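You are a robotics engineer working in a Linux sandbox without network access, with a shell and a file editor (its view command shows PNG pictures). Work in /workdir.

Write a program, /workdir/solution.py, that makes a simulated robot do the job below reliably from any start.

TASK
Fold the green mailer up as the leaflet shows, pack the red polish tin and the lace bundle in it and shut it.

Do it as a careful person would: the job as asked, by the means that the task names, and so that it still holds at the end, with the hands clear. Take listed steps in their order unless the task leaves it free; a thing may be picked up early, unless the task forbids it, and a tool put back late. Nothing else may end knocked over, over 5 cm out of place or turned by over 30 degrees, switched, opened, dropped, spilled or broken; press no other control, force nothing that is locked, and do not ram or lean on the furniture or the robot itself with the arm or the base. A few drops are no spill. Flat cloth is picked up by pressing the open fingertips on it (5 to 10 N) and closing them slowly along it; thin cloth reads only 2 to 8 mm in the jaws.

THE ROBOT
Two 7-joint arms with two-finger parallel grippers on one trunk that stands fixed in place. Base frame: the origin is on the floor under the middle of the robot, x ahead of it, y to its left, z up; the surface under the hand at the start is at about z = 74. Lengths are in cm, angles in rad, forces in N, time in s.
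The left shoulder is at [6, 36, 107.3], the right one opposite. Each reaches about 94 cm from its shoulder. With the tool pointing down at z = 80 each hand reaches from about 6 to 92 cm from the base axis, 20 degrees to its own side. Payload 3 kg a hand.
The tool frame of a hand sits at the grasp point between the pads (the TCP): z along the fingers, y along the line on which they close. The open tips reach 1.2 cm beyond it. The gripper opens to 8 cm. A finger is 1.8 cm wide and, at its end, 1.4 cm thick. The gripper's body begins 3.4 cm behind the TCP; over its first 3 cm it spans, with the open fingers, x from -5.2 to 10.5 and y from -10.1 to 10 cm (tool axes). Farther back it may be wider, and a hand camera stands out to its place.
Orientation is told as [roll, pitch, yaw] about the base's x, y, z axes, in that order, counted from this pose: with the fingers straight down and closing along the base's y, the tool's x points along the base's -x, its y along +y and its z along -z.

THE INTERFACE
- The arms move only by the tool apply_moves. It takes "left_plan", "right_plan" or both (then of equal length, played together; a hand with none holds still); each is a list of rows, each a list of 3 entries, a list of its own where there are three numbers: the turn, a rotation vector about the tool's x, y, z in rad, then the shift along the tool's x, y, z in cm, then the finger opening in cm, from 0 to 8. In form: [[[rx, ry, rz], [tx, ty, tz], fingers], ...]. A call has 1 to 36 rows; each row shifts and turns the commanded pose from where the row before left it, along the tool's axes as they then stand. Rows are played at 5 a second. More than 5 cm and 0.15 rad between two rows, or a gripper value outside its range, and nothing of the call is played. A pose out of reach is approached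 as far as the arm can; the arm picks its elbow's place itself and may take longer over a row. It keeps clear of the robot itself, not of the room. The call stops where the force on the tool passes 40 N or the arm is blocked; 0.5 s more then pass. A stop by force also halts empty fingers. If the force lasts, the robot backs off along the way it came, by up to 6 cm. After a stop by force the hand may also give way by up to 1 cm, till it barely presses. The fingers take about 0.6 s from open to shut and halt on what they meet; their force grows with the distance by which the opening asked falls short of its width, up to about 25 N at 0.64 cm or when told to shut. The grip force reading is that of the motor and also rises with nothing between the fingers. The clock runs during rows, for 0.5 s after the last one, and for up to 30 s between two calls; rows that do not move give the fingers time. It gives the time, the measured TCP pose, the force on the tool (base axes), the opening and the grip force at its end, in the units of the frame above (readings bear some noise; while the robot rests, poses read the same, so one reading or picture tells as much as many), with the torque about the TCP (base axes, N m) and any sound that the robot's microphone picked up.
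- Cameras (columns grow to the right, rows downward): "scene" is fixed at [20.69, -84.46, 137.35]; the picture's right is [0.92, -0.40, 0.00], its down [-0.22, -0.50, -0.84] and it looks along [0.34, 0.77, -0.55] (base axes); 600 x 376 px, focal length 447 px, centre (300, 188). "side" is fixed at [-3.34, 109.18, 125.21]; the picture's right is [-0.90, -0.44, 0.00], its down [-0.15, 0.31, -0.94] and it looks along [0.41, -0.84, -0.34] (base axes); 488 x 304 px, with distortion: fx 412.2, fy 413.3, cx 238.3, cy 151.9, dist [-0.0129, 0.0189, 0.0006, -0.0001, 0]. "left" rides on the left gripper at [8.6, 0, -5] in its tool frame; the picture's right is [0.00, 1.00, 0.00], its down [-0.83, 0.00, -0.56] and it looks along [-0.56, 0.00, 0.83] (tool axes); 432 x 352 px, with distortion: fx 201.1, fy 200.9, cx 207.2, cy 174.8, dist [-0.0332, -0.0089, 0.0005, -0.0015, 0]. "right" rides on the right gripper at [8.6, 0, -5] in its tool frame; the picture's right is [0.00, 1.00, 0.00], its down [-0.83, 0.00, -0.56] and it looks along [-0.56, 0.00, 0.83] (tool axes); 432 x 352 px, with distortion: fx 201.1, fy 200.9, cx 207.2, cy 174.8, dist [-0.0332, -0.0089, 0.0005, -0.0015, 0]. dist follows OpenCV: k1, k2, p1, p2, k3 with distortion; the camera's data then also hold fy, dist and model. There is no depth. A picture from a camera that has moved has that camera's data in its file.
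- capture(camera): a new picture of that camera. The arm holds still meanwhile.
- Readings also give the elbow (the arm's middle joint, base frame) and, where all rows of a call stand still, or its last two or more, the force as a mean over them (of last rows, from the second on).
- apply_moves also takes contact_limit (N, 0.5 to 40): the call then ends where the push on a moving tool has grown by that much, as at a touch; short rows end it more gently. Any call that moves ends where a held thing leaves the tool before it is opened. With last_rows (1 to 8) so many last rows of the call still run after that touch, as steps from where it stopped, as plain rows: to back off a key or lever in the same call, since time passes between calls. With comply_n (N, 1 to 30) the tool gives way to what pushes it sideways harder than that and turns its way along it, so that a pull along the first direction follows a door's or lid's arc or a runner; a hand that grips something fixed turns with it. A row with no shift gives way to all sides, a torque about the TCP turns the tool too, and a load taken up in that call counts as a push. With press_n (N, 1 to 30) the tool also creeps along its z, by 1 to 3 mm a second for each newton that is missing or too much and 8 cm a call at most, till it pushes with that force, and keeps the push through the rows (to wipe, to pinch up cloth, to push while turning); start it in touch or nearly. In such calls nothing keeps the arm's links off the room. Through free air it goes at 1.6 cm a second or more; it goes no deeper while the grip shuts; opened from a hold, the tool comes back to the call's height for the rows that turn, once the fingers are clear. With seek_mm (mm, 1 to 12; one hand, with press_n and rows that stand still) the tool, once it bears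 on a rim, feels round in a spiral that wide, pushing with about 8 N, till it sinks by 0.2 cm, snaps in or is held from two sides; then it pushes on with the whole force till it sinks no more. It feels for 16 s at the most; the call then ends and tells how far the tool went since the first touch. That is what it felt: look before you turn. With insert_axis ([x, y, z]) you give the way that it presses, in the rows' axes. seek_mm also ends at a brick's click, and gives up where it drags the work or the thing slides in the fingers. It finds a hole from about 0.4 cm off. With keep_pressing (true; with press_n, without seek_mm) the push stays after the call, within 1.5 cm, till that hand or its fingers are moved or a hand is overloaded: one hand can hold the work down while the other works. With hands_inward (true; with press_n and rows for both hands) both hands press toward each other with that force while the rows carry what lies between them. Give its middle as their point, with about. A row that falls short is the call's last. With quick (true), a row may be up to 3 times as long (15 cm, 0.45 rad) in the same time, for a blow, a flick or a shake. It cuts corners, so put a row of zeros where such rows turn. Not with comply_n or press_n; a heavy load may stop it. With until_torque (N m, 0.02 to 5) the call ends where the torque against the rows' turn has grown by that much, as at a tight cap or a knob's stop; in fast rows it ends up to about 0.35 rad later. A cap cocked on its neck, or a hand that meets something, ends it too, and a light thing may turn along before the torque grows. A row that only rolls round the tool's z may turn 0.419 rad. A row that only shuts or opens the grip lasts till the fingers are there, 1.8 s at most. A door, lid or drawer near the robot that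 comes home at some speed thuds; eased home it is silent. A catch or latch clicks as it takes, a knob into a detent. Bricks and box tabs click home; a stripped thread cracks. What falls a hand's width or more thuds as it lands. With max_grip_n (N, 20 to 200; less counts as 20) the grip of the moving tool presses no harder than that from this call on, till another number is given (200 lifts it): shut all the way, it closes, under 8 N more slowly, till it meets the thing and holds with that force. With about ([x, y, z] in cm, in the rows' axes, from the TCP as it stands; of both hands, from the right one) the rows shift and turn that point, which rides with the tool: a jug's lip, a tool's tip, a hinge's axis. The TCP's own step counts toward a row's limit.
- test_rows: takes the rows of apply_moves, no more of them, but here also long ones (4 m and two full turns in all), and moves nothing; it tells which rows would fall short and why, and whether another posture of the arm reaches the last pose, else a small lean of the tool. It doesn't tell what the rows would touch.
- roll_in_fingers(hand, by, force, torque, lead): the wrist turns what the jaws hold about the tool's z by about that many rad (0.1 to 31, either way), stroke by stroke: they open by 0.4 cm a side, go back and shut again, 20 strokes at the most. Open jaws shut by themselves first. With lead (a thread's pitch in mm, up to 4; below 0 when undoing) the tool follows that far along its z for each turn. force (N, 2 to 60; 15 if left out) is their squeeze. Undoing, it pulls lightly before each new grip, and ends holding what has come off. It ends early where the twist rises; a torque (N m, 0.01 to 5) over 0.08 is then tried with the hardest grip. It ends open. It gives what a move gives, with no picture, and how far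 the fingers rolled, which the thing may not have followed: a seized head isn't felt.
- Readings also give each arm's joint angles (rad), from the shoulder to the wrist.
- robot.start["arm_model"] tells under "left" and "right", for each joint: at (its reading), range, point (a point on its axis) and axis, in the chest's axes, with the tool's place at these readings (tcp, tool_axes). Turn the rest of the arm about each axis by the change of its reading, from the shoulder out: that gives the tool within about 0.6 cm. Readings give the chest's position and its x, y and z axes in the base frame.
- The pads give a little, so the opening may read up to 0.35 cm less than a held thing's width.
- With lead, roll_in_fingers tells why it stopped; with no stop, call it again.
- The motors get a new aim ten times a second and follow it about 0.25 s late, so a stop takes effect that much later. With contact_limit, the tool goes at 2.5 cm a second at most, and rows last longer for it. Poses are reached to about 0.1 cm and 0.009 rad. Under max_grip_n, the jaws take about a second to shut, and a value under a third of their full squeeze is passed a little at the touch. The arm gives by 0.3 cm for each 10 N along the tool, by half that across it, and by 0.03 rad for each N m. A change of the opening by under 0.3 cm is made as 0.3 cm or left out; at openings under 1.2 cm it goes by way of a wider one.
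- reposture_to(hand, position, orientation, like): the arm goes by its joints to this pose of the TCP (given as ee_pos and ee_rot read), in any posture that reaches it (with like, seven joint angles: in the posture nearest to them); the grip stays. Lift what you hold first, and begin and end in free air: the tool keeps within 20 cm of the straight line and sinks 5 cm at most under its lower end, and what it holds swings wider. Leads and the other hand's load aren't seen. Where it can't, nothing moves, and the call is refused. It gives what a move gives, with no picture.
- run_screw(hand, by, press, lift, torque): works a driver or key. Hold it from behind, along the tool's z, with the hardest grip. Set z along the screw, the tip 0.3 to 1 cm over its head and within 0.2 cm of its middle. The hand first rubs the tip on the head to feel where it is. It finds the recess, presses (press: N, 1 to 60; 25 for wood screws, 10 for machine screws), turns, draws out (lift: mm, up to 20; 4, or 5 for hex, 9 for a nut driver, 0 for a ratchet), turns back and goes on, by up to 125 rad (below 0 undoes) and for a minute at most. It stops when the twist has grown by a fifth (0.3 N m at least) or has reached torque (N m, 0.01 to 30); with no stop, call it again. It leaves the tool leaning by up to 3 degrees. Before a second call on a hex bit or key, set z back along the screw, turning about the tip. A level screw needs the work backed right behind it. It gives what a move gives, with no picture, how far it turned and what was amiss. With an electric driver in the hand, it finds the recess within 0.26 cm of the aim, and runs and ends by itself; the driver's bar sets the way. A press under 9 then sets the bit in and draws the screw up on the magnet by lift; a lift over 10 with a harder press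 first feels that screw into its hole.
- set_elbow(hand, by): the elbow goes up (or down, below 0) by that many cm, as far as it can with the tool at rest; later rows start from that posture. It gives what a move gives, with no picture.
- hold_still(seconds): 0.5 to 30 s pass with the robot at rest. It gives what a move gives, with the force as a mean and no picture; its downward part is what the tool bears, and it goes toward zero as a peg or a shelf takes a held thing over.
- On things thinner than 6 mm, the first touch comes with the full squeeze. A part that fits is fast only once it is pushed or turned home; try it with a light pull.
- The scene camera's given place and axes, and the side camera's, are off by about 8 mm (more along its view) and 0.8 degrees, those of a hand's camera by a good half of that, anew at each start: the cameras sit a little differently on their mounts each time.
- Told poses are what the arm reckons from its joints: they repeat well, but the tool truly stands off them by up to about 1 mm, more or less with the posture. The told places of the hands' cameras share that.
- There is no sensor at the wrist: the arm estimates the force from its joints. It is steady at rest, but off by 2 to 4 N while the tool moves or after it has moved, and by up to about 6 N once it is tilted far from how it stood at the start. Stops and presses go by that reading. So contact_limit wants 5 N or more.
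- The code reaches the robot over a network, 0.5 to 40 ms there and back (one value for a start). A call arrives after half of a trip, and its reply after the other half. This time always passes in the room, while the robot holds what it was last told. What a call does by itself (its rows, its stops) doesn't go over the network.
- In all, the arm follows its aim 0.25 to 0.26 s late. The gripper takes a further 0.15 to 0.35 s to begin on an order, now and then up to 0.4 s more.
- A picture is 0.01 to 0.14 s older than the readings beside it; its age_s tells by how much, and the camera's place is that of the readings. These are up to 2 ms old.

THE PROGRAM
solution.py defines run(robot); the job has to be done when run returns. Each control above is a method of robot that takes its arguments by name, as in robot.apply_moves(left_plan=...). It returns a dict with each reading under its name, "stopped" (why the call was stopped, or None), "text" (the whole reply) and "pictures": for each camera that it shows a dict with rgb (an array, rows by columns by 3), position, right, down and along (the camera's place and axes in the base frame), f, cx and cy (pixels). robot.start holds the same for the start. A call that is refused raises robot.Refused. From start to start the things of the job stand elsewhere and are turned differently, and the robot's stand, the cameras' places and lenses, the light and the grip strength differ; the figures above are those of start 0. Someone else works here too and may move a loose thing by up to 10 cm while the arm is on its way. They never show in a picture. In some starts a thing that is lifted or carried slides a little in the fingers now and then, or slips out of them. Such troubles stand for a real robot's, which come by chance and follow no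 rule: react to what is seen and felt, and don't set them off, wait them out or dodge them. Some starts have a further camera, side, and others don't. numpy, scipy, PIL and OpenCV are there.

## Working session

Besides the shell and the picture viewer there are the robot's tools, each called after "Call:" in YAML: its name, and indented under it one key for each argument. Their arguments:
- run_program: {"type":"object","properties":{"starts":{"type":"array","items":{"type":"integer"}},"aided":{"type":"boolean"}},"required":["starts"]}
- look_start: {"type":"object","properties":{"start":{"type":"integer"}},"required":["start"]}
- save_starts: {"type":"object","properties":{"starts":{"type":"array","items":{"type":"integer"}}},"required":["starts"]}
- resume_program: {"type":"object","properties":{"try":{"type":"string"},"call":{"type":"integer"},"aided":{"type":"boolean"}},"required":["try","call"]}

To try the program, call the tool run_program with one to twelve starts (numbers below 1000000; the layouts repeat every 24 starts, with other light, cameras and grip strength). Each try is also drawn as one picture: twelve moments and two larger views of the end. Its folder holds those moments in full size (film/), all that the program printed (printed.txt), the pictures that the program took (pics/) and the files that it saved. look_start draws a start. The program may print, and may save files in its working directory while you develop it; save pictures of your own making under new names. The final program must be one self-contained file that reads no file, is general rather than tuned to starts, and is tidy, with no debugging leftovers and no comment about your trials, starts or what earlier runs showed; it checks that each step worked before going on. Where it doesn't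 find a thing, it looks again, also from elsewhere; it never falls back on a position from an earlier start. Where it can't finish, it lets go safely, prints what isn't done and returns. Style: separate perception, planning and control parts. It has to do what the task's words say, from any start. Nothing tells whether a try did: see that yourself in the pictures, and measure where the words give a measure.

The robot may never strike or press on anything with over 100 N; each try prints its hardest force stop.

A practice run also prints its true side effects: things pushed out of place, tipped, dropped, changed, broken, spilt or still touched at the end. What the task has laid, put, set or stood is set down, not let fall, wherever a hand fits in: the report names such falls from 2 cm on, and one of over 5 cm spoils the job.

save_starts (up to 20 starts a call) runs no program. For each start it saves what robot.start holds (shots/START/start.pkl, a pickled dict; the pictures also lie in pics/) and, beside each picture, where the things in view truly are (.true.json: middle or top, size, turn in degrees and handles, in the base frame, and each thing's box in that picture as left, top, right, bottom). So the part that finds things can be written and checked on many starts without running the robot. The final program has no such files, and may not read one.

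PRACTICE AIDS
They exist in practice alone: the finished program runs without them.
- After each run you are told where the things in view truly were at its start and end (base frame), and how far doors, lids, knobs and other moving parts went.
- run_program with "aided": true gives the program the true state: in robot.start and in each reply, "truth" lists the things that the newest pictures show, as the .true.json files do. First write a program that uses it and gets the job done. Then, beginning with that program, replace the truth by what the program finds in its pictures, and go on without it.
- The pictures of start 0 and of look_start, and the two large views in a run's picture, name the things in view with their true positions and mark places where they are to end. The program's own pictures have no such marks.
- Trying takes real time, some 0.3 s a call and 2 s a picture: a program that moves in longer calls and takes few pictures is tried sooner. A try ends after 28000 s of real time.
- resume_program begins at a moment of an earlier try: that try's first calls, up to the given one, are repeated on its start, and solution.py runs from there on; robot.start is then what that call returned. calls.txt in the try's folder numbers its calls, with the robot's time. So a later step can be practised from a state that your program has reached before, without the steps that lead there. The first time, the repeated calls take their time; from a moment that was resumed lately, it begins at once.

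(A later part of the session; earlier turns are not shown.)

```bash
cd /workdir && cat src/h_job.py
```

```text
# =============================================================================== control: the job

class Job:
    """The steps of the job. Each takes hold as it needs to, so that it can be tried again."""

    TRIES = 4

    def __init__(self, robot):
        self.hands = Hands(robot)
        self.eyes = Eyes(robot)
        self.planner, self.places = None, {}
        self.holding = {LEFT: None, RIGHT: None}
        self.handle_ways = []
        self.packed, self.trail = [], []

    @property
    def box(self):
        return self.eyes.box

    def angle(self, name):
        return self.eyes.angles[name]

    def steps(self):
        """(what it achieves, how to do it, whether it is done)"""
        steps = [
            ("find the things", self.survey, lambda: self.planner),
            ("break the back crease", self.stroke_back_wall, lambda: self.angle(BACK) > 15),
            ("raise the front wall", self.raise_front_wall, lambda: self.angle(FRONT) > 35),
            ("raise the back wall", self.raise_back_wall, lambda: self.angle(BACK) > 78)]
        for side in (1, -1):
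            steps += [(f"fold the {HAND_ON[side]} ears in", lambda s=side: self.fold_ears(s),
                       lambda s=side: min(self.angle(FRONT_EAR[s]), self.angle(BACK_EAR[s])) > 60),
                      (f"lock the {HAND_ON[side]} wall", lambda s=side: self.fold_side(s),
                       lambda s=side: self.angle(OUTER[s]) > 83)]
        steps += [(f"pack the {name}", lambda n=name: self.pack(n), lambda n=name: n in self.packed)
                  for name in (LACE, TIN)]
        steps += [("fold the tuck flap", self.fold_flap, lambda: self.angle(FLAP) > 35)]
        steps += [(f"fold the {HAND_ON[side]} wing", lambda s=side: self.fold_wing(s),
                   lambda s=side: self.angle(WING[s]) > 86) for side in (1, -1)]
        return steps + [("shut the lid", self.shut_lid, lambda: self.angle(TOP) > 72),
                        ("press the lid home", self.press_lid, lambda: self.angle(TOP) > 86)]

    def run(self):
        steps = self.steps()
        for i, (goal, action, done) in enumerate(steps):
            if not self.achieve(goal, action, done):
                print("Not done:", ", ".join(step[0] for step in steps[i:]))
                break
        else:
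            print("The mailer is folded, packed and shut.")
        self.let_go()

    def achieve(self, goal, action, done):
        for _ in range(self.TRIES):
            try:
                action()
                if done():
                    return True
                print(f"Trying to {goal}: it did not hold.")
            except Failure as failure:
                print(f"Trying to {goal}: {failure}.")
                self.let_go()
        return False

    # ------------------------------------------------------------------------- looking and holding

    def shoot(self, hand):
        return self.eyes.shoot(hand, self.hands.opening(hand))

    def view(self, hand, pose):
        self.hands.fly(hand, [pose])
        self.hands.move(hand, pose, 4.5)
        return self.shoot(hand)

    def views(self, hand, poses):
        """Pictures from those of some poses that the hand can get to."""
        for pose in poses:
            try:
                yield self.view(hand, pose)
            except Failure:
                self.hands.park(hand)

    def measure(self, *doubtful):
        pictures = [self.shoot(hand) for hand in OTHER]
        self.eyes.track(pictures, doubtful)
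        return pictures

    def look(self, hand, *doubtful, pose=None):
        """Measures the mailer with a free hand at a pose, or at its usual place of view."""
        self.hands.fly(hand, [pose or viewing(self.box, hand, 6.0 * (self.angle(BACK) < 60))])
        return self.measure(*doubtful)

    def survey(self):
        eyes, close = self.eyes, []
        self.let_go()
        wide = [picture for hand in OTHER for picture in self.views(hand, overviews(hand)[1::-1])]
        eyes.find_site(wide)
        eyes.find_mailer(wide)
        planner = Planner(self.hands.arm, eyes.site)
        for hand in OTHER:
            self.hands.park(OTHER[hand])
            poses = [pose for pose in calibration_views(self.box, hand) if planner.ease([(hand, [pose])]) > 0.1]
            close += itertools.islice(self.views(hand, poses), 5)
        require(eyes.calibrate(close + wide), "the views of the blank do not agree")
        eyes.find_site(wide)
        for name in (TIN, LACE):
            if not eyes.find(name, wide + close):
                self.search(name)
        planner, place, self.places = Planner(self.hands.arm, eyes.site), self.box, {}
        for stage in STAGES:
            place = self.places[stage] = planner.place(stage, place)
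        self.planner = planner

    def release(self, hand):
        """Opens a hand a little, draws it back and parks it."""
        if self.holding[hand] in WIDTH:
            self.put_back(hand)
        hands, least = self.hands, 6.0 if self.holding[hand] in ("blank", "handle") else 3.0
        self.holding[hand] = None
        if hands.aim[hand].hull()[:, 2].min() < OVERHEAD - 3.0:
            pose = hands.aim[hand].opened(np.clip(hands.opening(hand) + 0.7, least, 8.0))
            hands.play(hand, [pose] * 3 + [pose.backed(4.5)], 1.0)
        hands.park(hand)

    def let_go(self):
        for hand in sorted(OTHER, key=lambda hand: self.holding[hand] is not None):
            self.release(hand)

    def take(self, hand, grip, what, further, opening=4.0):
        """Comes astride a standing panel along the fingers and pinches it, in a posture that suits a further path."""
        hands, (ready, astride) = self.hands, approach(grip, opening)
        hands.fly(hand, [ready, astride], further)
        hands.move(hand, ready)
        hands.move(hand, astride, 1.0)
        hands.pinch(hand, grip, what)

    def bear_on(self, hand, pose, newtons):
        """Holds the flat blank down with the finger tips."""
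        self.hands.move(hand, pose.raised(0.8), 1.0)
        self.hands.tare(hand)
        self.hands.move(hand, pose, 0.2)
        self.hands.press(hand, newtons)
        self.holding[hand] = "base"

    def drag(self, hand, frames):
        """Slides the mailer through some frames by what the hand holds of it."""
        box, grip = self.box, self.hands.aim[hand]
        if frames and box.distance(frames[-1], 25.0) > 1.5:
            self.hands.park(OTHER[hand])
            path = [box.carried(grip.raised(0.4), frame) for frame in [box] + frames]
            self.hands.move(hand, path + [box.carried(grip, frames[-1])], 1.5, 4.0)
            self.eyes.box = frames[-1]
            self.hands.check_hold(hand, "mailer")

    def drag_to(self, hand, stage):
        self.drag(hand, self.planner.route(self.box, self.places[stage], self.eyes.angles))

    # --------------------------------------------------------------------------- front and back walls

    def hold_handle(self, stage):
        """Has the right hand hold the blank by its right inner wall, at the place for a stage."""
        for _ in range(7):
            if self.holding[RIGHT] == "handle":
                return self.drag_to(RIGHT, stage)
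            self.let_go()
            self.look(LEFT if self.box.origin[1] > 0 else RIGHT, INNER[1], INNER[-1])
            way, route = self.planner.next_haul(self.box, self.places[stage], self.eyes.angles, self.handle_ways)
            self.make_room(stage, route, way)
            self.handle_ways.append(way)
            last = way[:3] == HOLDS[0] and route[-1].distance(self.places[stage]) < 0.1
            further = [HandleFold(frame, *way[1:]).grip for frame in route]
            self.take_handle(further + last * front_work(self.places["front"])[0][1], *way)
            self.handle_ways.remove(way)
            self.drag(way[0], route)
            if last:
                self.holding[RIGHT] = "handle"
        raise Failure("the blank did not get to its place")

    def take_handle(self, further, hand, side, *cameras):
        hands, holder = self.hands, OTHER[hand]
        fold = HandleFold(self.box, side, *cameras)
        hands.park(hand)
        hands.fly(holder, [fold.holder], afresh=True)
        hands.fly(hand, [fold.start, fold.grip], further)
        hands.move(hand, fold.start.raised(12.0))
        for _ in range(3):
            hands.move(holder, fold.holder.raised(2.5))
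            seen = self.box
            self.measure()
            require(self.box.distance(seen) < 3.0, "the blank has been moved")
            fold = HandleFold(self.box, side, *cameras)
            if self.box.distance(seen) < 0.5:
                break
        self.bear_on(holder, fold.holder, 14.0)
        self.measure()
        fold = HandleFold(self.box, side, *cameras)
        if panel_faces(self.eyes.angles)[INNER[side]][1, :, 2].max() < 1.3:
            self.lift_edge(hand, fold)
        else:
            hands.move(hand, fold.hook[0])
            hands.move(hand, fold.hook[1:], 0.6)
        hands.move(hand, fold.close, 0.7)
        hands.press(holder, 7.0)
        hands.pinch(hand, fold.grip, INNER[side])
        self.holding[hand] = "blank"
        self.eyes.expect({OUTER[side]: 5, RIDGE[side]: 18, INNER[side]: 30})
        hands.move(holder, hands.aim[holder].backed(5.0))
        self.release(holder)

    def lift_edge(self, hand, fold):
        """The first stroke finds the edge and leaves it ajar; the second gets the pad under it."""
        hands = self.hands
        hands.move(hand, fold.start, 1.5)
        hands.tare(hand)
        hands.move(hand, [fold.at(0.9, 0.3), fold.at(0.9, -0.28), fold.at(0.9, -0.28)], 0.15)
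        table = fold.cut.felt(hands.measured(hand), 8.0)[1]
        for floor, push in ((table - 0.08, 0.4), (table - 0.18, 0.5), (table - 0.22, 0.9)):
            hands.move(hand, [fold.at(0.9, floor), fold.at(-push, floor)], 0.2)
            hands.move(hand, [fold.at(-push - 0.05, 0.6), fold.at(-push - 0.2, 1.5)], 0.4)
            edge = fold.cut.felt(hands.measured(hand), 8.0)[0] - fold.EDGE
            caught = edge > -push - 0.08 or abs(self.box.rot[:, 1] @ hands.force(hand)) > 3.0
            hands.move(hand, [fold.at(edge + 0.8 if caught else 0.9, up) for up in (1.5, floor)], 0.5)
            if caught:
                break
        hands.press(OTHER[hand], 20.0)
        hands.move(hand, fold.at(edge - 0.18, floor), 0.2)
        hands.move(hand, [pose.shifted(edge * fold.cut.box.rot @ fold.cut.out) for pose in fold.rise], 0.5)

    def stroke_back_wall(self):
        """Tilts the blank so that a pad gets under the tuck flap, and swings lid and back wall up once."""
        hands = self.hands
        self.hold_handle("stroke")
        self.look(LEFT)
        fold, grip = BackFold(self.box), hands.aim[RIGHT]
        hands.fly(LEFT, [fold.start] + fold.stroke)
        hands.move(LEFT, [fold.start.raised(3.0), fold.start], 2.5)
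        hands.tare(RIGHT)
        hands.move(RIGHT, fold.tilt(grip), 0.7, 2.0)
        hands.move(LEFT, fold.stroke[0], 0.7)
        hands.move(RIGHT, grip, 0.4, 1.5)
        hands.press(RIGHT, 15.0, 2.0)
        hands.move(LEFT, fold.stroke[1:], 1.5)
        hands.move(LEFT, fold.unhook, 2.0)
        hands.move(RIGHT, grip)
        hands.bearing[RIGHT] = 0.0
        self.eyes.expect({BACK: 33})
        self.look(LEFT, BACK)

    def raise_front_wall(self):
        hands = self.hands
        self.hold_handle("front")
        self.look(LEFT)
        fold, grip = FrontFold(self.box), hands.aim[RIGHT]
        hands.fly(LEFT, fold.path(), [FrontFold(self.places["back"]).at(60)])
        hands.move(RIGHT, [fold.tilt(grip, deg) for deg in range(6, fold.TILT + 1, 6)], 1.0, 3.0)
        try:
            hands.move(LEFT, fold.approach[0])
            hands.move(LEFT, fold.approach[1], 1.0)
            hands.pinch(LEFT, fold.catch, FRONT)
        except Failure:
            self.release(LEFT)
            hands.move(RIGHT, [fold.tilt(grip, deg) for deg in range(fold.TILT, -1, -6)], 1.0, 3.0)
            raise
        hands.move(RIGHT, fold.retreat(hands.aim[RIGHT]), 2.0)
        self.holding = {LEFT: FRONT, RIGHT: None}
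        hands.move(LEFT, fold.lower, 1.0)
        hands.move(LEFT, fold.fold + fold.fold[-2::-1] + [fold.at(60)])
        self.eyes.expect({FRONT: 57, OUTER[-1]: 2, RIDGE[-1]: 11, INNER[-1]: 23})
        self.drag_to(LEFT, "back")
        free = hands.aim[LEFT].opened(4.0)
        hands.move(LEFT, [free] * 3 + [free.backed(5.0)])
        self.holding[LEFT] = None
        self.look(LEFT, FRONT)

    def raise_back_wall(self):
        """Presses the back wall far over, so that it springs back to upright."""
        hands = self.hands
        self.look(LEFT, BACK)
        holder = BackFold(self.box).holder
        hands.fly(RIGHT, [holder])
        hands.move(RIGHT, holder.raised(5.0))
        self.bear_on(RIGHT, holder, 16.0)
        self.eyes.expect({OUTER[-1]: 0, RIDGE[-1]: 0, INNER[-1]: 0})
        self.measure()
        fold = BackFold(self.box)
        begin = self.angle(BACK) + 0.7 * self.angle(TOP) - 13.0
        path, swing, slide = fold.path(begin), fold.swing(begin), fold.slide()
        hands.fly(LEFT, path)
        hands.move(LEFT, path[0])
        hands.tare(LEFT)
        self.eyes.expect({BACK: 90})
        hands.move(LEFT, swing, 2.0)
        hands.move(LEFT, slide, 1.2)
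        for deg in (*range(144, 160, 5), *range(162, 185, 2)):
            if hands.play(LEFT, fold.push(fold.PRESS, deg), 0.25) or np.linalg.norm(hands.force(LEFT)) > 34.0:
                break
            if fold.angle_felt(hands.measured(LEFT)) > 160.0:
                break
        hands.move(LEFT, [fold.push(fold.PRESS, back) for back in range(deg - 8, 132, -8)] + slide[-1:], 0.7)
        hands.move(LEFT, slide[::-1] + [fold.push(fold.LEVER - 1.8, deg) for deg in range(126, 66, -6)]
                   + [fold.push(fold.LEVER + 3.0, 70)])
        hands.move(RIGHT, hands.aim[RIGHT].backed(8.0), 2.0)
        self.release(RIGHT)
        self.eyes.expect({BACK_EAR[1]: -25, BACK_EAR[-1]: -25, RIDGE[-1]: 6, INNER[-1]: 8})
        self.look(LEFT, BACK)

    # ------------------------------------------------------------------------------------ side walls

    def hold_front(self, hand, stage):
        """Has a hand hold the front wall upright, at the place for a stage."""
        hands = self.hands
        if self.holding[hand] != FRONT:
            self.let_go()
            self.look(hand, FRONT)
            if stage in HAND_ON:
                self.make_room(stage)
            deg = min(self.angle(FRONT), 90.0)
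            upright = [front_grip(self.box, hand, at) for at in np.linspace(deg, 90.0, 5)]
            self.take(hand, upright[0], FRONT, upright + [front_grip(self.places[stage], hand)])
            self.holding[hand] = FRONT
            hands.move(hand, upright)
            self.eyes.expect({FRONT: 90})
        self.drag_to(hand, stage)

    def fold_ears(self, side):
        hand = HAND_ON[side]
        self.hold_front(OTHER[hand], side)
< truncated lines 328-347 >
...lf.angle(BACK) + 0.5 * self.angle(TOP), lid_nudge(self.box, SIDE_OF[hand])
            astride = nudge(panel_faces(self.eyes.angles)[FLAP][..., 0].mean() + 4.0)
            if lid > 92.0 or self.angle(BACK) < 86.5 - harder:
                goal = nudge(15.2 + harder if lid > 92.0 else 5.0 - harder)
                self.hands.fly(hand, [astride, goal])
                self.hands.move(hand, [astride, goal, nudge(10.0)], 1.0)
                self.eyes.expect({BACK: 88})
                self.look(hand, BACK)

    def look_at_side(self, hand):
        """A side wall stays upright only when it is locked, and then hides its other parts."""
        side = SIDE_OF[hand]
        pictures = self.look(hand, OUTER[side])
        if self.angle(OUTER[side]) > 75.0:
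            self.eyes.angles.update({crease[side]: 90.0 for crease in (RIDGE, INNER, FRONT_EAR, BACK_EAR)})
        else:
            if self.angle(RIDGE[side]) > 80.0:
                self.eyes.expect({RIDGE[side]: 18, INNER[side]: 75})
            self.eyes.track(pictures, (OUTER[side], RIDGE[side], INNER[side]))

    def fold_side(self, side):
        hands, hand, holder = self.hands, HAND_ON[side], HAND_ON[-side]
        creases = OUTER[side], RIDGE[side], INNER[side]
        self.hold_front(holder, side)
        self.look_at_side(hand)
        self.right_back_wall(hand)
        fold = SideFold(self.box, side)
        wall, ridge, inner = (self.angle(crease) for crease in creases)
        if ridge + inner > 70.0:
            scoop = fold.scoop(wall)
            hands.fly(hand, scoop + fold.roll)
            hands.move(hand, scoop[0])
            hands.move(hand, scoop[1:], 0.7)
        else:
            if wall < 15.0:
                self.take_side(hand, fold)
            else:
                self.take(hand, fold.pinch(0.2, wall + ridge + inner, wall, ridge), INNER[side], fold.path())
            self.eyes.expect(dict(zip(creases, (22, 10, 35))))
            hands.move(hand, fold.lift(wall * (wall >= 15.0)), 1.5)
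            hands.check_hold(hand, INNER[side])
            hands.move(hand, fold.bend + fold.straddle, 0.6)
        self.eyes.expect(dict(zip(creases, (30, 18, 75))))
        hands.move(hand, [pose for pose in fold.roll for _ in range(3)], 0.4)
        self.lock_side(hand, fold.clamp)
        self.eyes.expect({name: 90 for name in (*creases, BACK)})
        self.look_at_side(hand)

    def take_side(self, hand, fold):
        """Tilts the box so that a pad gets under its flat side, pinches the inner wall and creases it."""
        hands, side, holder = self.hands, SIDE_OF[hand], OTHER[hand]
        grip = hands.aim[holder]
        hands.fly(hand, fold.path())
        hands.move(hand, [fold.hook[0].raised(3.0), fold.hook[0]], 2.5)
        pivot, tilt = (SIDE_EDGE, 8.0) if side > 0 else (BASE_Y + AXIS, 11.0)
        hands.move(holder, self.box.tilted(grip, 90 * side, -pivot, tilt), 1.0, 3.0)
        hands.move(hand, fold.hook[1], 1.0)
        hands.move(holder, grip, 1.0, 3.0)
        hands.move(hand, fold.close, 1.0)
        hands.pinch(hand, fold.grip, INNER[side])
        hands.move(hand, fold.crease, 1.0)

    def lock_side(self, hand, clamp):
        """Squeezes the rolled wall flat and presses it down with the palm until its tabs click."""
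        hands = self.hands
        hands.clicked = False
        for _ in range(6):
            hands.move(hand, [clamp.opened(1.5)] + [clamp.opened(0.0)] * 6, 0.3)
            require(hands.opening(hand) > 2.5 * CARD, "the wall did not roll over")
            hands.move(hand, [clamp] * 5)
            hands.tare(hand)
            hands.bear_down(hand, clamp, 30.0, until_click=True)
            if hands.clicked:
                break
            if clamp.p[2] - hands.measured(hand).p[2] < 0.25:       # the pads stuck before the palm got there
                clamp = clamp.opened(clamp.opening + 0.04)
            hands.play(hand, [hands.aim[hand].opened(2.0)] * 3)
            hands.move(hand, clamp.opened(2.0), 0.3)
        hands.play(hand, [hands.aim[hand].opened(3.0)] * 4)
        hands.bear_down(hand, clamp, 32.0)
        hands.move(hand, hands.aim[hand].raised(6.0), 1.0)

    # ------------------------------------------------------------------------------------ loose things

    def make_room(self, stage, route=(), way=None):
        """Sets the tin and the lace bundle aside if they lie in the way of a route, this stage or a later one."""
        stages = list(self.places)
        ahead = {later: self.places[later] for later in stages[stages.index(stage):-1]}
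        busy = self.planner.busy_points([self.box, *route], ahead, self.eyes.angles, way)
        for name in (LACE, TIN):
            if np.linalg.norm(busy - self.eyes.things[name].origin[:2], axis=1).min() < RADIUS[name] + 2.5:
                self.set_aside(name, busy, self.places["packing"])

    def obstacles(self, name):
        """Points of the mailer and of the other loose thing, which a hand must not meet as it takes a thing."""
        rings = [place.world([(*polar((0, 0), RADIUS[other], deg), 2.0) for deg in range(0, 360, 30)])
                 for other, place in self.eyes.things.items() if other != name and other not in self.packed]
        return np.vstack([footprint(self.box, self.eyes.angles, 8)] + rings)

    def set_aside(self, name, busy, box):
        """Moves a loose thing clear of some points, to where it can be packed into a box at this place."""
        things, obstacles = self.eyes.things, self.obstacles(name)
        spot = self.planner.parking(name, things[name], np.vstack([busy, obstacles[:, :2]]), box, obstacles)
        hand = self.pick(name, lambda hand, grip: parking_way(spot, grip), False)
        self.carry(hand, parking_way(spot, self.hands.aim[hand])[:-1])
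        self.set_down(hand, self.hands.aim[hand].raised(0.1 - CARRIED), 1.5)
        things[name] = Frame(*spot[:2], things[name].heading)
        self.find(name, hand)
        self.hands.park(hand)

    def find(self, name, hand):
        """Measures a loose thing with a hand's camera; if it isn't there, looks for it from several places."""
        if not self.eyes.find(name, [self.shoot(hand)]):
            self.search(name)

    def search(self, name):
        self.let_go()
        for hand in sorted(OTHER, key=lambda hand: (hand == LEFT) != (name == TIN)):
            self.hands.park(OTHER[hand])
            if any(self.eyes.find(name, [picture]) for picture in self.views(hand, overviews(hand))):
                return
        raise Failure(f"the {name} is nowhere to be seen")

    def pick(self, name, way, packing):
        """Grips a loose thing where it is seen at the last moment, with a hand that can take it along a way."""
        hands, things = self.hands, self.eyes.things
        for _ in range(5):
            place = things[name]
            _, hand, style = self.planner.transfer(name, place, way, packing, self.obstacles(name))
            require(hand, f"neither hand can move the {name}")
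            grip = grasp(name, place, *style)
            hands.park(OTHER[hand])
            hands.fly(hand, [grip.raised(9.0), grip] + way(hand, grip))
            for height, step, leeway in ((9.0, 4.0, 2.5), (3.0, 2.0, 1.0), (3.0, 2.0, 0.5), (0.0, 0.5, 0.6)):
                stopped = hands.play(hand, grip.raised(height), step, **({} if height else {"contact_limit": 10.0}))
                seen = not stopped and self.eyes.find(name, [self.shoot(hand)])
                if stopped or (height and not seen) or things[name].distance(place, 3.0) > leeway:
                    break
                place, grip = things[name], grasp(name, things[name], *style)
            else:
                hands.move(hand, [grip] + [grip.opened(0.0)] * 3, max_grip_n=20.0)
                self.holding[hand], self.trail = name, [hands.aim[hand]]
                if self.has_thing(hand):
                    return hand
                self.holding[hand] = None
                hands.set_fingers(hand, grip.opening, max_grip_n=200.0)
            hands.rise(hand)
            self.find(name, hand)
        raise Failure(f"the {name} could not be gripped")

    def has_thing(self, hand):
        return abs(self.hands.opening(hand) - WIDTH[self.holding[hand]]) < 0.8

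    def carry(self, hand, path):
        for pose in path:
            why = self.hands.play(hand, pose.opened(0.0), 2.0, 6.0, despite_loss=False)
            require(self.has_thing(hand), f"the {self.holding[hand]} slipped out of the fingers")
            require(not why, f"the {hand} hand was stopped: {why}")
            self.trail.append(self.hands.aim[hand])

    def set_down(self, hand, pose, leeway):
        """Lowers what the hand holds until it touches, and lets go if that is near enough to a pose."""
        hands, name = self.hands, self.holding[hand]
        hands.play(hand, pose.opened(0.0), 0.4, contact_limit=12.0)
        require(hands.aim[hand].p[2] - pose.p[2] < leeway, f"the {name} met something on its way down")
        free, grip = hands.aim[hand].opened(WIDTH[name] + 0.7), self.trail[0]
        self.holding[hand] = None
        hands.play(hand, [free] * 4, max_grip_n=200.0)
        for _ in range(6):
            hands.play(hand, free.raised(max(grip.p[2] + 3.2 - free.p[2], 0.0)), 1.0)
            if not self.eyes.came_along(name, self.shoot(hand), grip, hands.aim[hand]):
                break
            hands.play(hand, [free, free.raised(0.5)] * 3 + [free], 1.0)       # it clings to a pad: shake it off
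        hands.play(hand, free.raised(8.0), 1.0)

    def put_back(self, hand):
        """Returns a loose thing along the way that it came."""
        if self.has_thing(hand):
            self.hands.play(hand, self.trail[:0:-1], 2.0, 6.0)
            self.set_down(hand, self.trail[0].raised(0.1), np.inf)
        self.hands.play(hand, [self.hands.aim[hand]], max_grip_n=200.0)

    def look_inside(self):
        """How many things lie in the box, and on which side of it."""
        self.let_go()
        picture = self.view(LEFT, inside_view(self.box))
        self.eyes.track([picture, self.shoot(RIGHT)])
        return self.eyes.contents(picture)

    def get_at(self, name, way):
        """Sees to it that a hand can take a thing along a way: draws the box back from it, or moves it a little."""
        place = self.eyes.things[name]
        if self.planner.transfer(name, place, way, True, self.obstacles(name))[0] > 0.1:
            return
        if crowds(self.box, place.origin):
            self.places["packing"] = self.planner.place("packing", self.box, [place.origin])
            self.hold_front(LEFT if self.box.local(place.origin)[1] < 0.0 else RIGHT, "packing")
            self.look_inside()
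        if self.planner.transfer(name, place, way, True, self.obstacles(name))[0] < 0.1:
            self.set_aside(name, surroundings(self.box)[:, :2], self.box)

    def pack(self, name):
        if self.holding[LEFT] == FRONT:
            self.drag_to(LEFT, "packing")
        count, taken = self.look_inside()
        if count <= len(self.packed):
            offset = OFFSET[name]

            def way(hand, grip):
                return packing_way(self.box, name, -taken or SIDE_OF[hand], grip, offset)

            self.get_at(name, way)
            hand = self.pick(name, way, True)
            grip = self.hands.aim[hand]
            self.carry(hand, way(hand, grip)[:-3])
            here = self.hands.aim[hand]
            held = self.eyes.find(name, [self.shoot(hand)], here.p[2] - grip.p[2], remember=False)
            if held:
                offset = np.clip((here.p - held.origin) @ here.rot[:, 0], offset - 1.0, offset + 1.0)
            self.carry(hand, way(hand, grip)[-3:-2])
            self.measure()
            self.carry(hand, way(hand, grip)[-3:-1])
            self.set_down(hand, way(hand, grip)[-1], 0.7)
            count, _ = self.look_inside()
        if count > len(self.packed):
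            self.packed.append(name)

    # --------------------------------------------------------------------------------------------- lid

    def hold_side(self, hand):
        if self.holding[hand] != "side":
            self.let_go()
            self.look(hand)
            self.take(hand, side_grip(self.box, hand), "side wall", [side_grip(self.places["closing"], hand)], 3.5)
            self.holding[hand] = "side"
        self.drag_to(hand, "closing")

    def fold_flap(self):
        hands = self.hands
        self.hold_side(RIGHT)
        self.look(LEFT, FLAP)
        begin = self.angle(FLAP)
        grip = flap_grip(self.box, self.angle(BACK) - 90.0 + self.angle(TOP), begin)
        fold = [flap_grip(self.box, 0.0, deg) for deg in np.arange(108.0, begin, -8.0)[::-1]]
        self.take(LEFT, grip, FLAP, fold)
        self.eyes.expect({FLAP: 50})
        hands.move(LEFT, fold, 1.0, 8.0)
        hands.move(LEFT, fold[:-9:-1])
        free = hands.aim[LEFT].opened(4.0)
        hands.move(LEFT, [free] * 3 + [free.backed(9.0)])
        self.look(LEFT, FLAP)

    def fold_wing(self, side):
        hands, hand = self.hands, HAND_ON[side]
        self.hold_side(OTHER[hand])
        self.look(hand, WING[side])
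        push, straddle, squeeze = wing_fold(self.box, side)
        hands.fly(hand, push + straddle + squeeze)
        hands.move(hand, push[0])
        self.eyes.expect({WING[side]: 95})
        hands.move(hand, push[1:] + straddle, 0.7)
        hands.move(hand, [pose for pose in squeeze for _ in range(3)], 0.5)
        hands.move(hand, squeeze[-2::-1] + straddle[-1:], 0.7)
        hands.move(hand, straddle[-1].backed(6.0))
        self.look(hand, WING[side])

    def shut_lid(self):
        hands = self.hands
        self.let_go()
        self.look(LEFT, TOP)
        steer, lower = lid_tuck(self.box, self.angle(BACK) - 90.0 + self.angle(TOP))
        hands.fly(LEFT, steer + lower)
        hands.move(LEFT, steer[0])
        hands.tare(LEFT)
        self.eyes.expect({TOP: 90, FLAP: 90, WING[1]: 90, WING[-1]: 90})
        hands.move(LEFT, [pose for pose in steer[1:] for _ in range(2)], 0.6)
        hands.move(LEFT, lower, 0.4)
        self.feel_lid(lower[-1], 18.0)

    def press_lid(self):
        """If the lid stands ajar, presses on it right over the flap."""
        if self.angle(TOP) < 88.0:
            pose = lid_tuck(self.box)[1][-1].shifted(self.box.rot @ (-5.0, 0.0, 10.0 * cos(self.angle(TOP))))
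            self.hands.fly(LEFT, [pose])
            self.hands.move(LEFT, pose.raised(1.6))
            self.hands.tare(LEFT)
            self.hands.move(LEFT, pose.raised(0.6), 0.3)
            self.feel_lid(pose, 30.0)

    def feel_lid(self, pose, newtons):
        """Bears on the lid, feels how low it goes and looks whether it stays there."""
        self.hands.bear_down(LEFT, pose, newtons)
        self.eyes.expect({TOP: lid_felt(self.box, self.hands.measured(LEFT))})
        self.hands.move(LEFT, self.hands.aim[LEFT].raised(1.5), 0.3)
        self.look(LEFT, TOP)


def run(robot):
    Job(robot).run()
```

```bash
cd /workdir && cat src/c_zeyes.py | sed -n 170,329p; cat src/b_model.py; cat tmp/plan.py; cat dev/mk.sh; cat dev/sum.sh
```

```text
    def shoot(self, hand, opening):
        return Picture(self.robot.capture(camera=hand)["pictures"][hand], self.cameras[hand], opening)

    # ------------------------------------------------------------------------------------- the site

    def find_site(self, pictures):
        """The table ends where, seen from above, the wood gives out."""
        xs, ys = np.arange(0.0, 130.0, 0.5), np.arange(-90.0, 90.0, 0.5)
        grid = np.stack(np.broadcast_arrays(xs[:, None], ys, TABLE), axis=-1)
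        top = np.any([picture.from_above(picture.wood | picture.green, grid) for picture in pictures], axis=0)

        def ends(along, share):
            run = along[blobs(share[None] > 0.35, 1)[0][0]]
            return run[0], run[-1]

        require(top.mean() > 0.1, "the table is not in sight")
        near, far = ends(xs, top[:, abs(ys - 15.0) < 25.0].mean(axis=1))
        right, left = ends(ys, top[abs(xs - near - 15.0) < 12.0].mean(axis=0))
        self.site = Site((near, right), (far, left), self.find_leaflet(pictures))

    def find_leaflet(self, pictures):
        """Its face is the largest bright patch that stands on the wood."""
        sights, centres = [], []
        for picture in pictures:
            bright = (picture.light > 0.25) & (picture.yellowness < -0.17) & picture.free
            face = grown(grown(bright, 3), -3)
            for blob in blobs(face, 2500)[:1]:
                near = grown(blob, 40)
                sights.append(Sight(picture, -0.15 - picture.yellowness, blob & bright, picture.wood & near, 7))
                centres.append(picture.on_table(blob, 8.0))
        require(sights, "the leaflet is not in sight")
        x, y, _ = np.median(np.vstack(centres), axis=0)
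        face = np.array([[Site.leaflet_corners(Frame(0, 0, 0))[:4] - (0, 0, TABLE)] * 2])
        starts = itertools.product(x + np.arange(-16, 9, 4), y + np.arange(-16, 17, 4), range(-30, 31, 10))
        return self.best_place(lambda place: place.world(face), sights, starts)[1]

    def best_place(self, plates, sights, starts):
        """The misfit and the place of a rigid shape that suit some sights best."""
        def misfit(values):
            shape = plates(Frame(*values))
            return np.concatenate([sight.misfit(shape) for sight in sights])

        starts = sorted(starts, key=lambda values: cost(misfit(values), 2.0))[:8]
        fits = [settle(misfit, values, (8, 8, 30), self.COARSE + self.FINE[:3]) for values in starts]
        best = min(fits, key=lambda values: cost(misfit(values), 0.3))
        return misfit(best), Frame(*best[:2], wrap(best[2]))

    # ----------------------------------------------------------------------------------- the mailer

    def off_leaflet(self, picture):
        return ~grown(picture.covered(Site.leaflet_corners(self.site.leaflet)), 3)

    def mailer_sight(self, picture):
        around = sum(blobs(~picture.green, 2500), np.zeros_like(picture.wood))      # not what shows through its slots
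        return Sight(picture, -0.26 - picture.redness, picture.green & self.off_leaflet(picture),
                     picture.wood & around, 9)

    def find_mailer(self, pictures):
        sights = [self.mailer_sight(picture) for picture in pictures]
        green = np.vstack([picture.on_table(picture.green & self.off_leaflet(picture), 2.0) for picture in pictures])
        require(len(green) > 500, "the mailer is not in sight")
        shape = mailer_plates(Frame(0, 0, 0), self.angles) - (0, 0, TABLE)
        middle, centre = np.median(green, axis=0), shape.mean(axis=(0, 1, 2))
        starts = [(*(middle + (x, y, 0) - yaw(heading) @ centre)[:2], heading)
                  for x in (-6, -2, 2, 6) for y in (-6, -2, 2, 6) for heading in range(-180, 180, 15)]
        self.box = self.best_place(lambda place: place.world(shape), sights, starts)[1]

    def calibrate(self, pictures):
        """Learns how the cameras sit from views of the flat blank. Tells whether they all agree."""
        sights, cameras = [self.mailer_sight(picture) for picture in pictures], list(self.cameras.values())

        def misfits(values):
            self.box, cameras[0].mount, cameras[1].mount = Frame(*values[:3]), values[3:9], values[9:]
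            plates = mailer_plates(self.box, self.angles)
            return [sight.misfit(plates) for sight in sights]

        prior = np.r_[self.box.origin[:2], self.box.heading, np.zeros(12)]
        spread = np.r_[3.0, 3.0, 5.0, np.tile([0.01, 0.01, 0.01, 0.5, 0.5, 0.8], 2)]
        values = settle(lambda values: np.concatenate(misfits(values)), prior, spread, self.COARSE[2:] + self.FINE)
        return all(np.mean(abs(misfit) > 0.4) < 0.1 for misfit in misfits(values))

    def expect(self, angles):
        """Notes what some creases have been folded to."""
        self.angles.update(angles)
        self.moved.update(angles)

    def track(self, pictures, doubtful=()):
        """Measures the mailer's place and angles. Doubtful creases may stand at any angle."""
        sights, names = [self.mailer_sight(picture) for picture in pictures], list(self.angles)

        def misfit(values):
            plates = mailer_plates(Frame(*values[:3]), dict(zip(names, values[3:])))
            return np.concatenate([sight.misfit(plates) for sight in sights])

        def fitted():
            prior = np.array([*self.box.origin[:2], self.box.heading, *self.angles.values()])
            spread = np.array([3.0, 3.0, 8.0] + [6.0 if name in {*self.moved, *doubtful} else 1.5 for name in names])
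            values = settle(misfit, prior, spread, self.COARSE[1:] + self.FINE[:2])
            for index in 2 * [3 + names.index(name) for name in doubtful]:
                trials = [np.r_[values[:index], deg, values[index + 1:]] for deg in range(-30, 131, 8)]
                best = min(trials, key=lambda trial: cost(misfit(trial), 0.3))
                if cost(misfit(best), 0.3) < 0.85 * cost(misfit(values), 0.3) - 0.01:
                    prior[index] = best[index]
                    values = settle(misfit, prior, spread, self.FINE[:3], best)
            values = settle(misfit, prior, spread, self.FINE, values)
            return np.sum(abs(misfit(values)) > 0.5) / (1 + sum(sum(s.counts[:2]) for s in sights)), values

        wrong, values = fitted()
        if wrong > 0.12:
            self.find_mailer(pictures)
            wrong, values = min((wrong, values), fitted(), key=lambda fit: fit[0])
        self.box, self.angles, self.moved = Frame(*values[:3]), dict(zip(names, values[3:])), set()
        require(wrong < 0.3, "the mailer does not look as it should")

    # ----------------------------------------------------------------------------- the loose things

    def find(self, name, pictures, floor=0.0, remember=True):
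        """Where a loose thing lies, if some picture shows it; floor is the height of its underside."""
        fits = [fit for picture in pictures for fit in self.candidates(name, picture, floor)]
        overlap, place = max(fits, key=lambda fit: fit[0], default=(0.0, None))
        if overlap < 0.6:
            return None
        heading = self.things[name].heading if name in self.things else 180.0
        place = Frame(*place.origin[:2], heading + (name == LACE) * wrap(2.0 * (place.heading - heading)) / 2.0)
        if remember:
            self.things[name] = place
        return place

    def came_along(self, name, picture, grip, pose):
        """Whether a loose thing that a hand took at a grip is still at its fingers, now that it has this pose."""
        points = self.things[name].world(SHAPES[name].reshape(-1, 3))
        space = picture.covered(pose.p + (points - grip.p) @ grip.rot @ pose.rot.T) & picture.free
        space[:int(picture.pixels(pose.p)[1])] = False          # a wall may hide the part nearer than the fingers
        return np.sum(picture.foreign[space] > 0) > 0.5 * space.sum()

    def contents(self, picture):
        """From a picture into the open box: how many things' worth of its floor is covered, and on which side."""
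        floor, rim = (picture.covered(self.box.world([(x, y, z) for x in (-5.0, 5.0) for y in (-8.4, 8.4)]))
                      for z in (1.5, RIM))
        covered = grown(grown(floor & rim & picture.free & ~picture.green, -1), 1)
        area = 10.0 * 16.8 * covered.sum() / floor.sum()
        count = int(area > 10.0) + int(area > 32.0)
        return count, int(np.sign(self.box.local(picture.on_table(covered, 1.5))[:, 1].mean())) if count else 0

    def candidates(self, name, picture, floor):
        """Patches that are bluer than wood and have the thing's colours: how well it covers them, and where."""
        level, shape = picture.foreign, SHAPES[name] + (0.0, 0.0, floor)
        patches = (level > 0) & picture.free & self.off_leaflet(picture)
        for blob in blobs(grown(grown(grown(patches, 1), -2), 1), 60):
            points, red = picture.on_table(blob, floor + 1.2), np.mean(picture.redness[blob] > 0.15) > 0.18
            banded = np.ptp(np.percentile(picture.light[blob], (12, 88))) > 0.5 and picture.redness[blob].mean() > -0.14
            if len(points) > 30 and 2.5 < np.ptp(points, axis=0).max() < 16.0 and (name == TIN or banded and not red):
                middle, size = points.mean(axis=0), int(np.sqrt(blob.sum()))
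                heading = bearing(np.linalg.svd(points - middle, full_matrices=False)[2][0])
                sight = Sight(picture, level, blob, (picture.wood | picture.green) & grown(blob, size), size // 12 + 1)
                place = self.best_place(lambda place: place.world(shape), [sight], [(*middle[:2], heading)])[1]
                model = picture.covered(place.world(shape.reshape(-1, 3)))
                bare_tin = name == TIN and not red      # its underside is known by the shape alone
                if self.site.inset(place.origin) > 0.0:
                    yield (model & blob).sum() / (model | blob).sum() - 0.25 * bare_tin, place
# ========================================================================= the mailer's shape

CARD = 0.3                                          # thickness; the creases lie in its middle
AXIS = CARD / 2.0
FRONT_EDGE, BASE_X, LID_X, FLAP_X, FLAP_EDGE = 11.9, 5.65, 11.95, 22.92, 28.5
WING_Y, EAR_Y, BASE_Y, TOP_Y, INNER_Y, SIDE_EDGE = 8.72, 9.49, 9.83, 16.12, 16.8, 22.8
RIM = LID_X - BASE_X + AXIS                         # height of the lid's crease on the folded box
LID = FLAP_X - LID_X
FRONT, BACK, TOP, FLAP = "front wall", "back wall", "lid", "tuck flap"
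FRONT_EAR, BACK_EAR, OUTER, RIDGE, INNER, WING = (
    {1: "left " + name, -1: "right " + name}
    for name in ("front ear", "back ear", "outer wall", "wall top", "inner wall", "lid wing"))


def rectangle(x0, x1, y0, y1):
    return [(x0, y0), (x1, y0), (x1, y1), (x0, y1)]


def blank_panels():
    """name: (parent, a point on the crease, heading away from it, convex outline), parents first."""
    flap = [(FLAP_X, 8.25), (26.6, 8.25), (27.8, 7.8), (FLAP_EDGE + 0.05, 6.6)]
    ear = [(0.3, 0.0), (0.3, 4.8), (0.7, 5.2), (4.5, 5.2), (5.85, 2.7), (6.05, 0.0)]
    wing = [(12.1, WING_Y), (12.65, 10.3), (13.7, 11.6), (15.2, 12.9), (17.0, 14.05), (20.35, 14.05), (22.2, WING_Y)]
    inner = [(-5.35, INNER_Y), (5.35, INNER_Y), (5.02, SIDE_EDGE + 0.15), (-5.02, SIDE_EDGE + 0.15)]
    panels = {
        "base": (None, (0.0, 0.0), 0, rectangle(-BASE_X, BASE_X, -BASE_Y, BASE_Y)),
        FRONT: ("base", (-BASE_X, 0.0), 180, rectangle(-FRONT_EDGE, -BASE_X, -EAR_Y, EAR_Y)),
        BACK: ("base", (BASE_X, 0.0), 0, rectangle(BASE_X, LID_X, -EAR_Y, EAR_Y)),
        TOP: (BACK, (LID_X, 0.0), 0, rectangle(LID_X, FLAP_X, -WING_Y, WING_Y)),
        FLAP: (TOP, (FLAP_X, 0.0), 0, flap + [(x, -y) for x, y in flap[::-1]])}
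    for side in (1, -1):
        for name, parent, crease, outline in (
                (FRONT_EAR, FRONT, EAR_Y, [(-BASE_X - x, EAR_Y + y) for x, y in ear]),
                (BACK_EAR, BACK, EAR_Y, [(BASE_X + x, EAR_Y + y) for x, y in ear]),
                (OUTER, "base", BASE_Y, rectangle(-5.7, 5.7, BASE_Y, TOP_Y)),
                (RIDGE, OUTER[side], TOP_Y, rectangle(-5.35, 5.35, TOP_Y, INNER_Y)),
                (INNER, RIDGE[side], INNER_Y, inner),
                (WING, TOP, WING_Y, wing)):
            panels[name[side]] = (parent, (0.0, side * crease), 90 * side, [(x, side * y) for x, y in outline])
    return panels


PANELS = blank_panels()


def panel_faces(angles):
    """name: the corners of the panel's inner and outer face in the mailer's frame, folded by these angles."""
    moves, faces = {None: (np.eye(3), np.zeros(3))}, {}
    for name, (parent, crease, heading, outline) in PANELS.items():
        rot, shift = moves[parent]
        turn, pivot = lean(heading, -angles.get(name, 0.0)), np.array([*crease, AXIS])
        moves[name] = rot @ turn, shift + rot @ (pivot - turn @ pivot)
        corners = np.array([[(x, y, z) for x, y in outline] for z in (CARD, 0.0)])
        faces[name] = corners @ moves[name][0].T + moves[name][1]
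    return faces


exec(open('/workdir/dev/off.py').read()); exec(open('/workdir/dev/layouts.py').read())
from multiprocessing import Pool
fs=lambda f:'(%.0f,%.0f,%.0f)'%(*f.origin[:2],f.heading)
def f(s):
    t=time.time(); T=truth(s); m=T['green mailer']; box=Frame(*m['centre'][:2],wrap(m['yaw']+90)); P=Planner(K,true_site(s)); out='%d %s'%(s,fs(box)); places={}; p=box
    try:
        for stg in STAGES:
            q=p; p=places[stg]=P.place(stg,p); out+=(' %s:%s'%(str(stg)[:2],fs(p)) if p is not q else '')+('[%.2f]'%e if (e:=P.ease(STAGES[stg][0](p)))<.25 else '')
        b=box; t1=time.time(); first=None
        for k in range(7):
            way,r=P.next_haul(b,places['stroke'],{},[]); out+=' %s%d/%d/%d>%s'%(*way,fs(r[-1]) if r[-1].distance(places['stroke'])>.1 else ''); first=first or ([b]+r,way); b=r[-1]
            if b.distance(places['stroke'])<.1 and way[:3]==(RIGHT,-1,180): break
        out+=' {%.0fs}'%(time.time()-t1)
        del places['closing']; busy=P.busy_points(first[0],places,{BACK:0},first[1])
        for n in ('red polish tin','lace bundle'):
            c=np.array(T[n]['centre']); nm=TIN if 'tin' in n else LACE; pl=Frame(*c[:2],180 if nm==TIN else 180+wrap(2*(T[n]['yaw']-180))/2)
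            if np.linalg.norm(busy-c[:2],axis=1).min()<RADIUS[nm]+2.5: spot=P.parking(nm,pl,busy,places['packing'],footprint(box,{},8)); out+=' ->(%.0f,%.0f)%.2f'%(*spot[:2],P.transfer(nm,pl,lambda h,g:parking_way(spot,g),False)[0]); pl=Frame(*spot[:2],pl.heading)
            o=OFFSET[nm]; out+=' %.2f%s'%P.transfer(nm,pl,lambda h,g:packing_way(places['packing'],nm,SIDE_OF[h],g,o),True)[:2]
    except Failure as e: out+=' FAIL '+str(e)
    return out+' %.0fs'%(time.time()-t)
with Pool() as P:
    for r in P.imap(f,[int(a) for a in sys.argv[1:]] or range(24)): print(r.replace("'",'').replace('right','R').replace('left','L').replace(', ',','))
#!/bin/bash
# solution.py = src parts + dev files named as args + test read from stdin
cd /workdir; F=""; for f in "$@"; do F="$F dev/$f.py"; done; cat src/*.py $F - > solution.py
if [ -n "$F" ]; then sed -i 's/^        require(wrong < 0.3/        self.wrong = wrong; require(wrong < 0.3/; s/^        area = 10.0/        self.area = area = 10.0/; s/^        return np.sum(picture.foreign\[space\] > 0) >/        self.share = np.mean(picture.foreign[space] > 0); return np.sum(picture.foreign[space] > 0) >/' solution.py; fi
python3 -m py_compile solution.py
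#!/bin/bash
# sum.sh RUN : short summary of each try of a run
for d in /workdir/runs/$1*; do echo "$(basename $d): $(grep '^==' $d/log.txt | awk '{printf "%s ",$2}')| $(tail -1 $d/log.txt)"; grep -E '^Trying|^Not done|^The mailer|   !|Error|Traceback' $d/log.txt | grep -v "held thing left" | sed 's/(the readings.*//; s/stopped in row//; s/the force on the tool passed its limit//' | cut -c1-130 | sed 's/^/    /'; done
```

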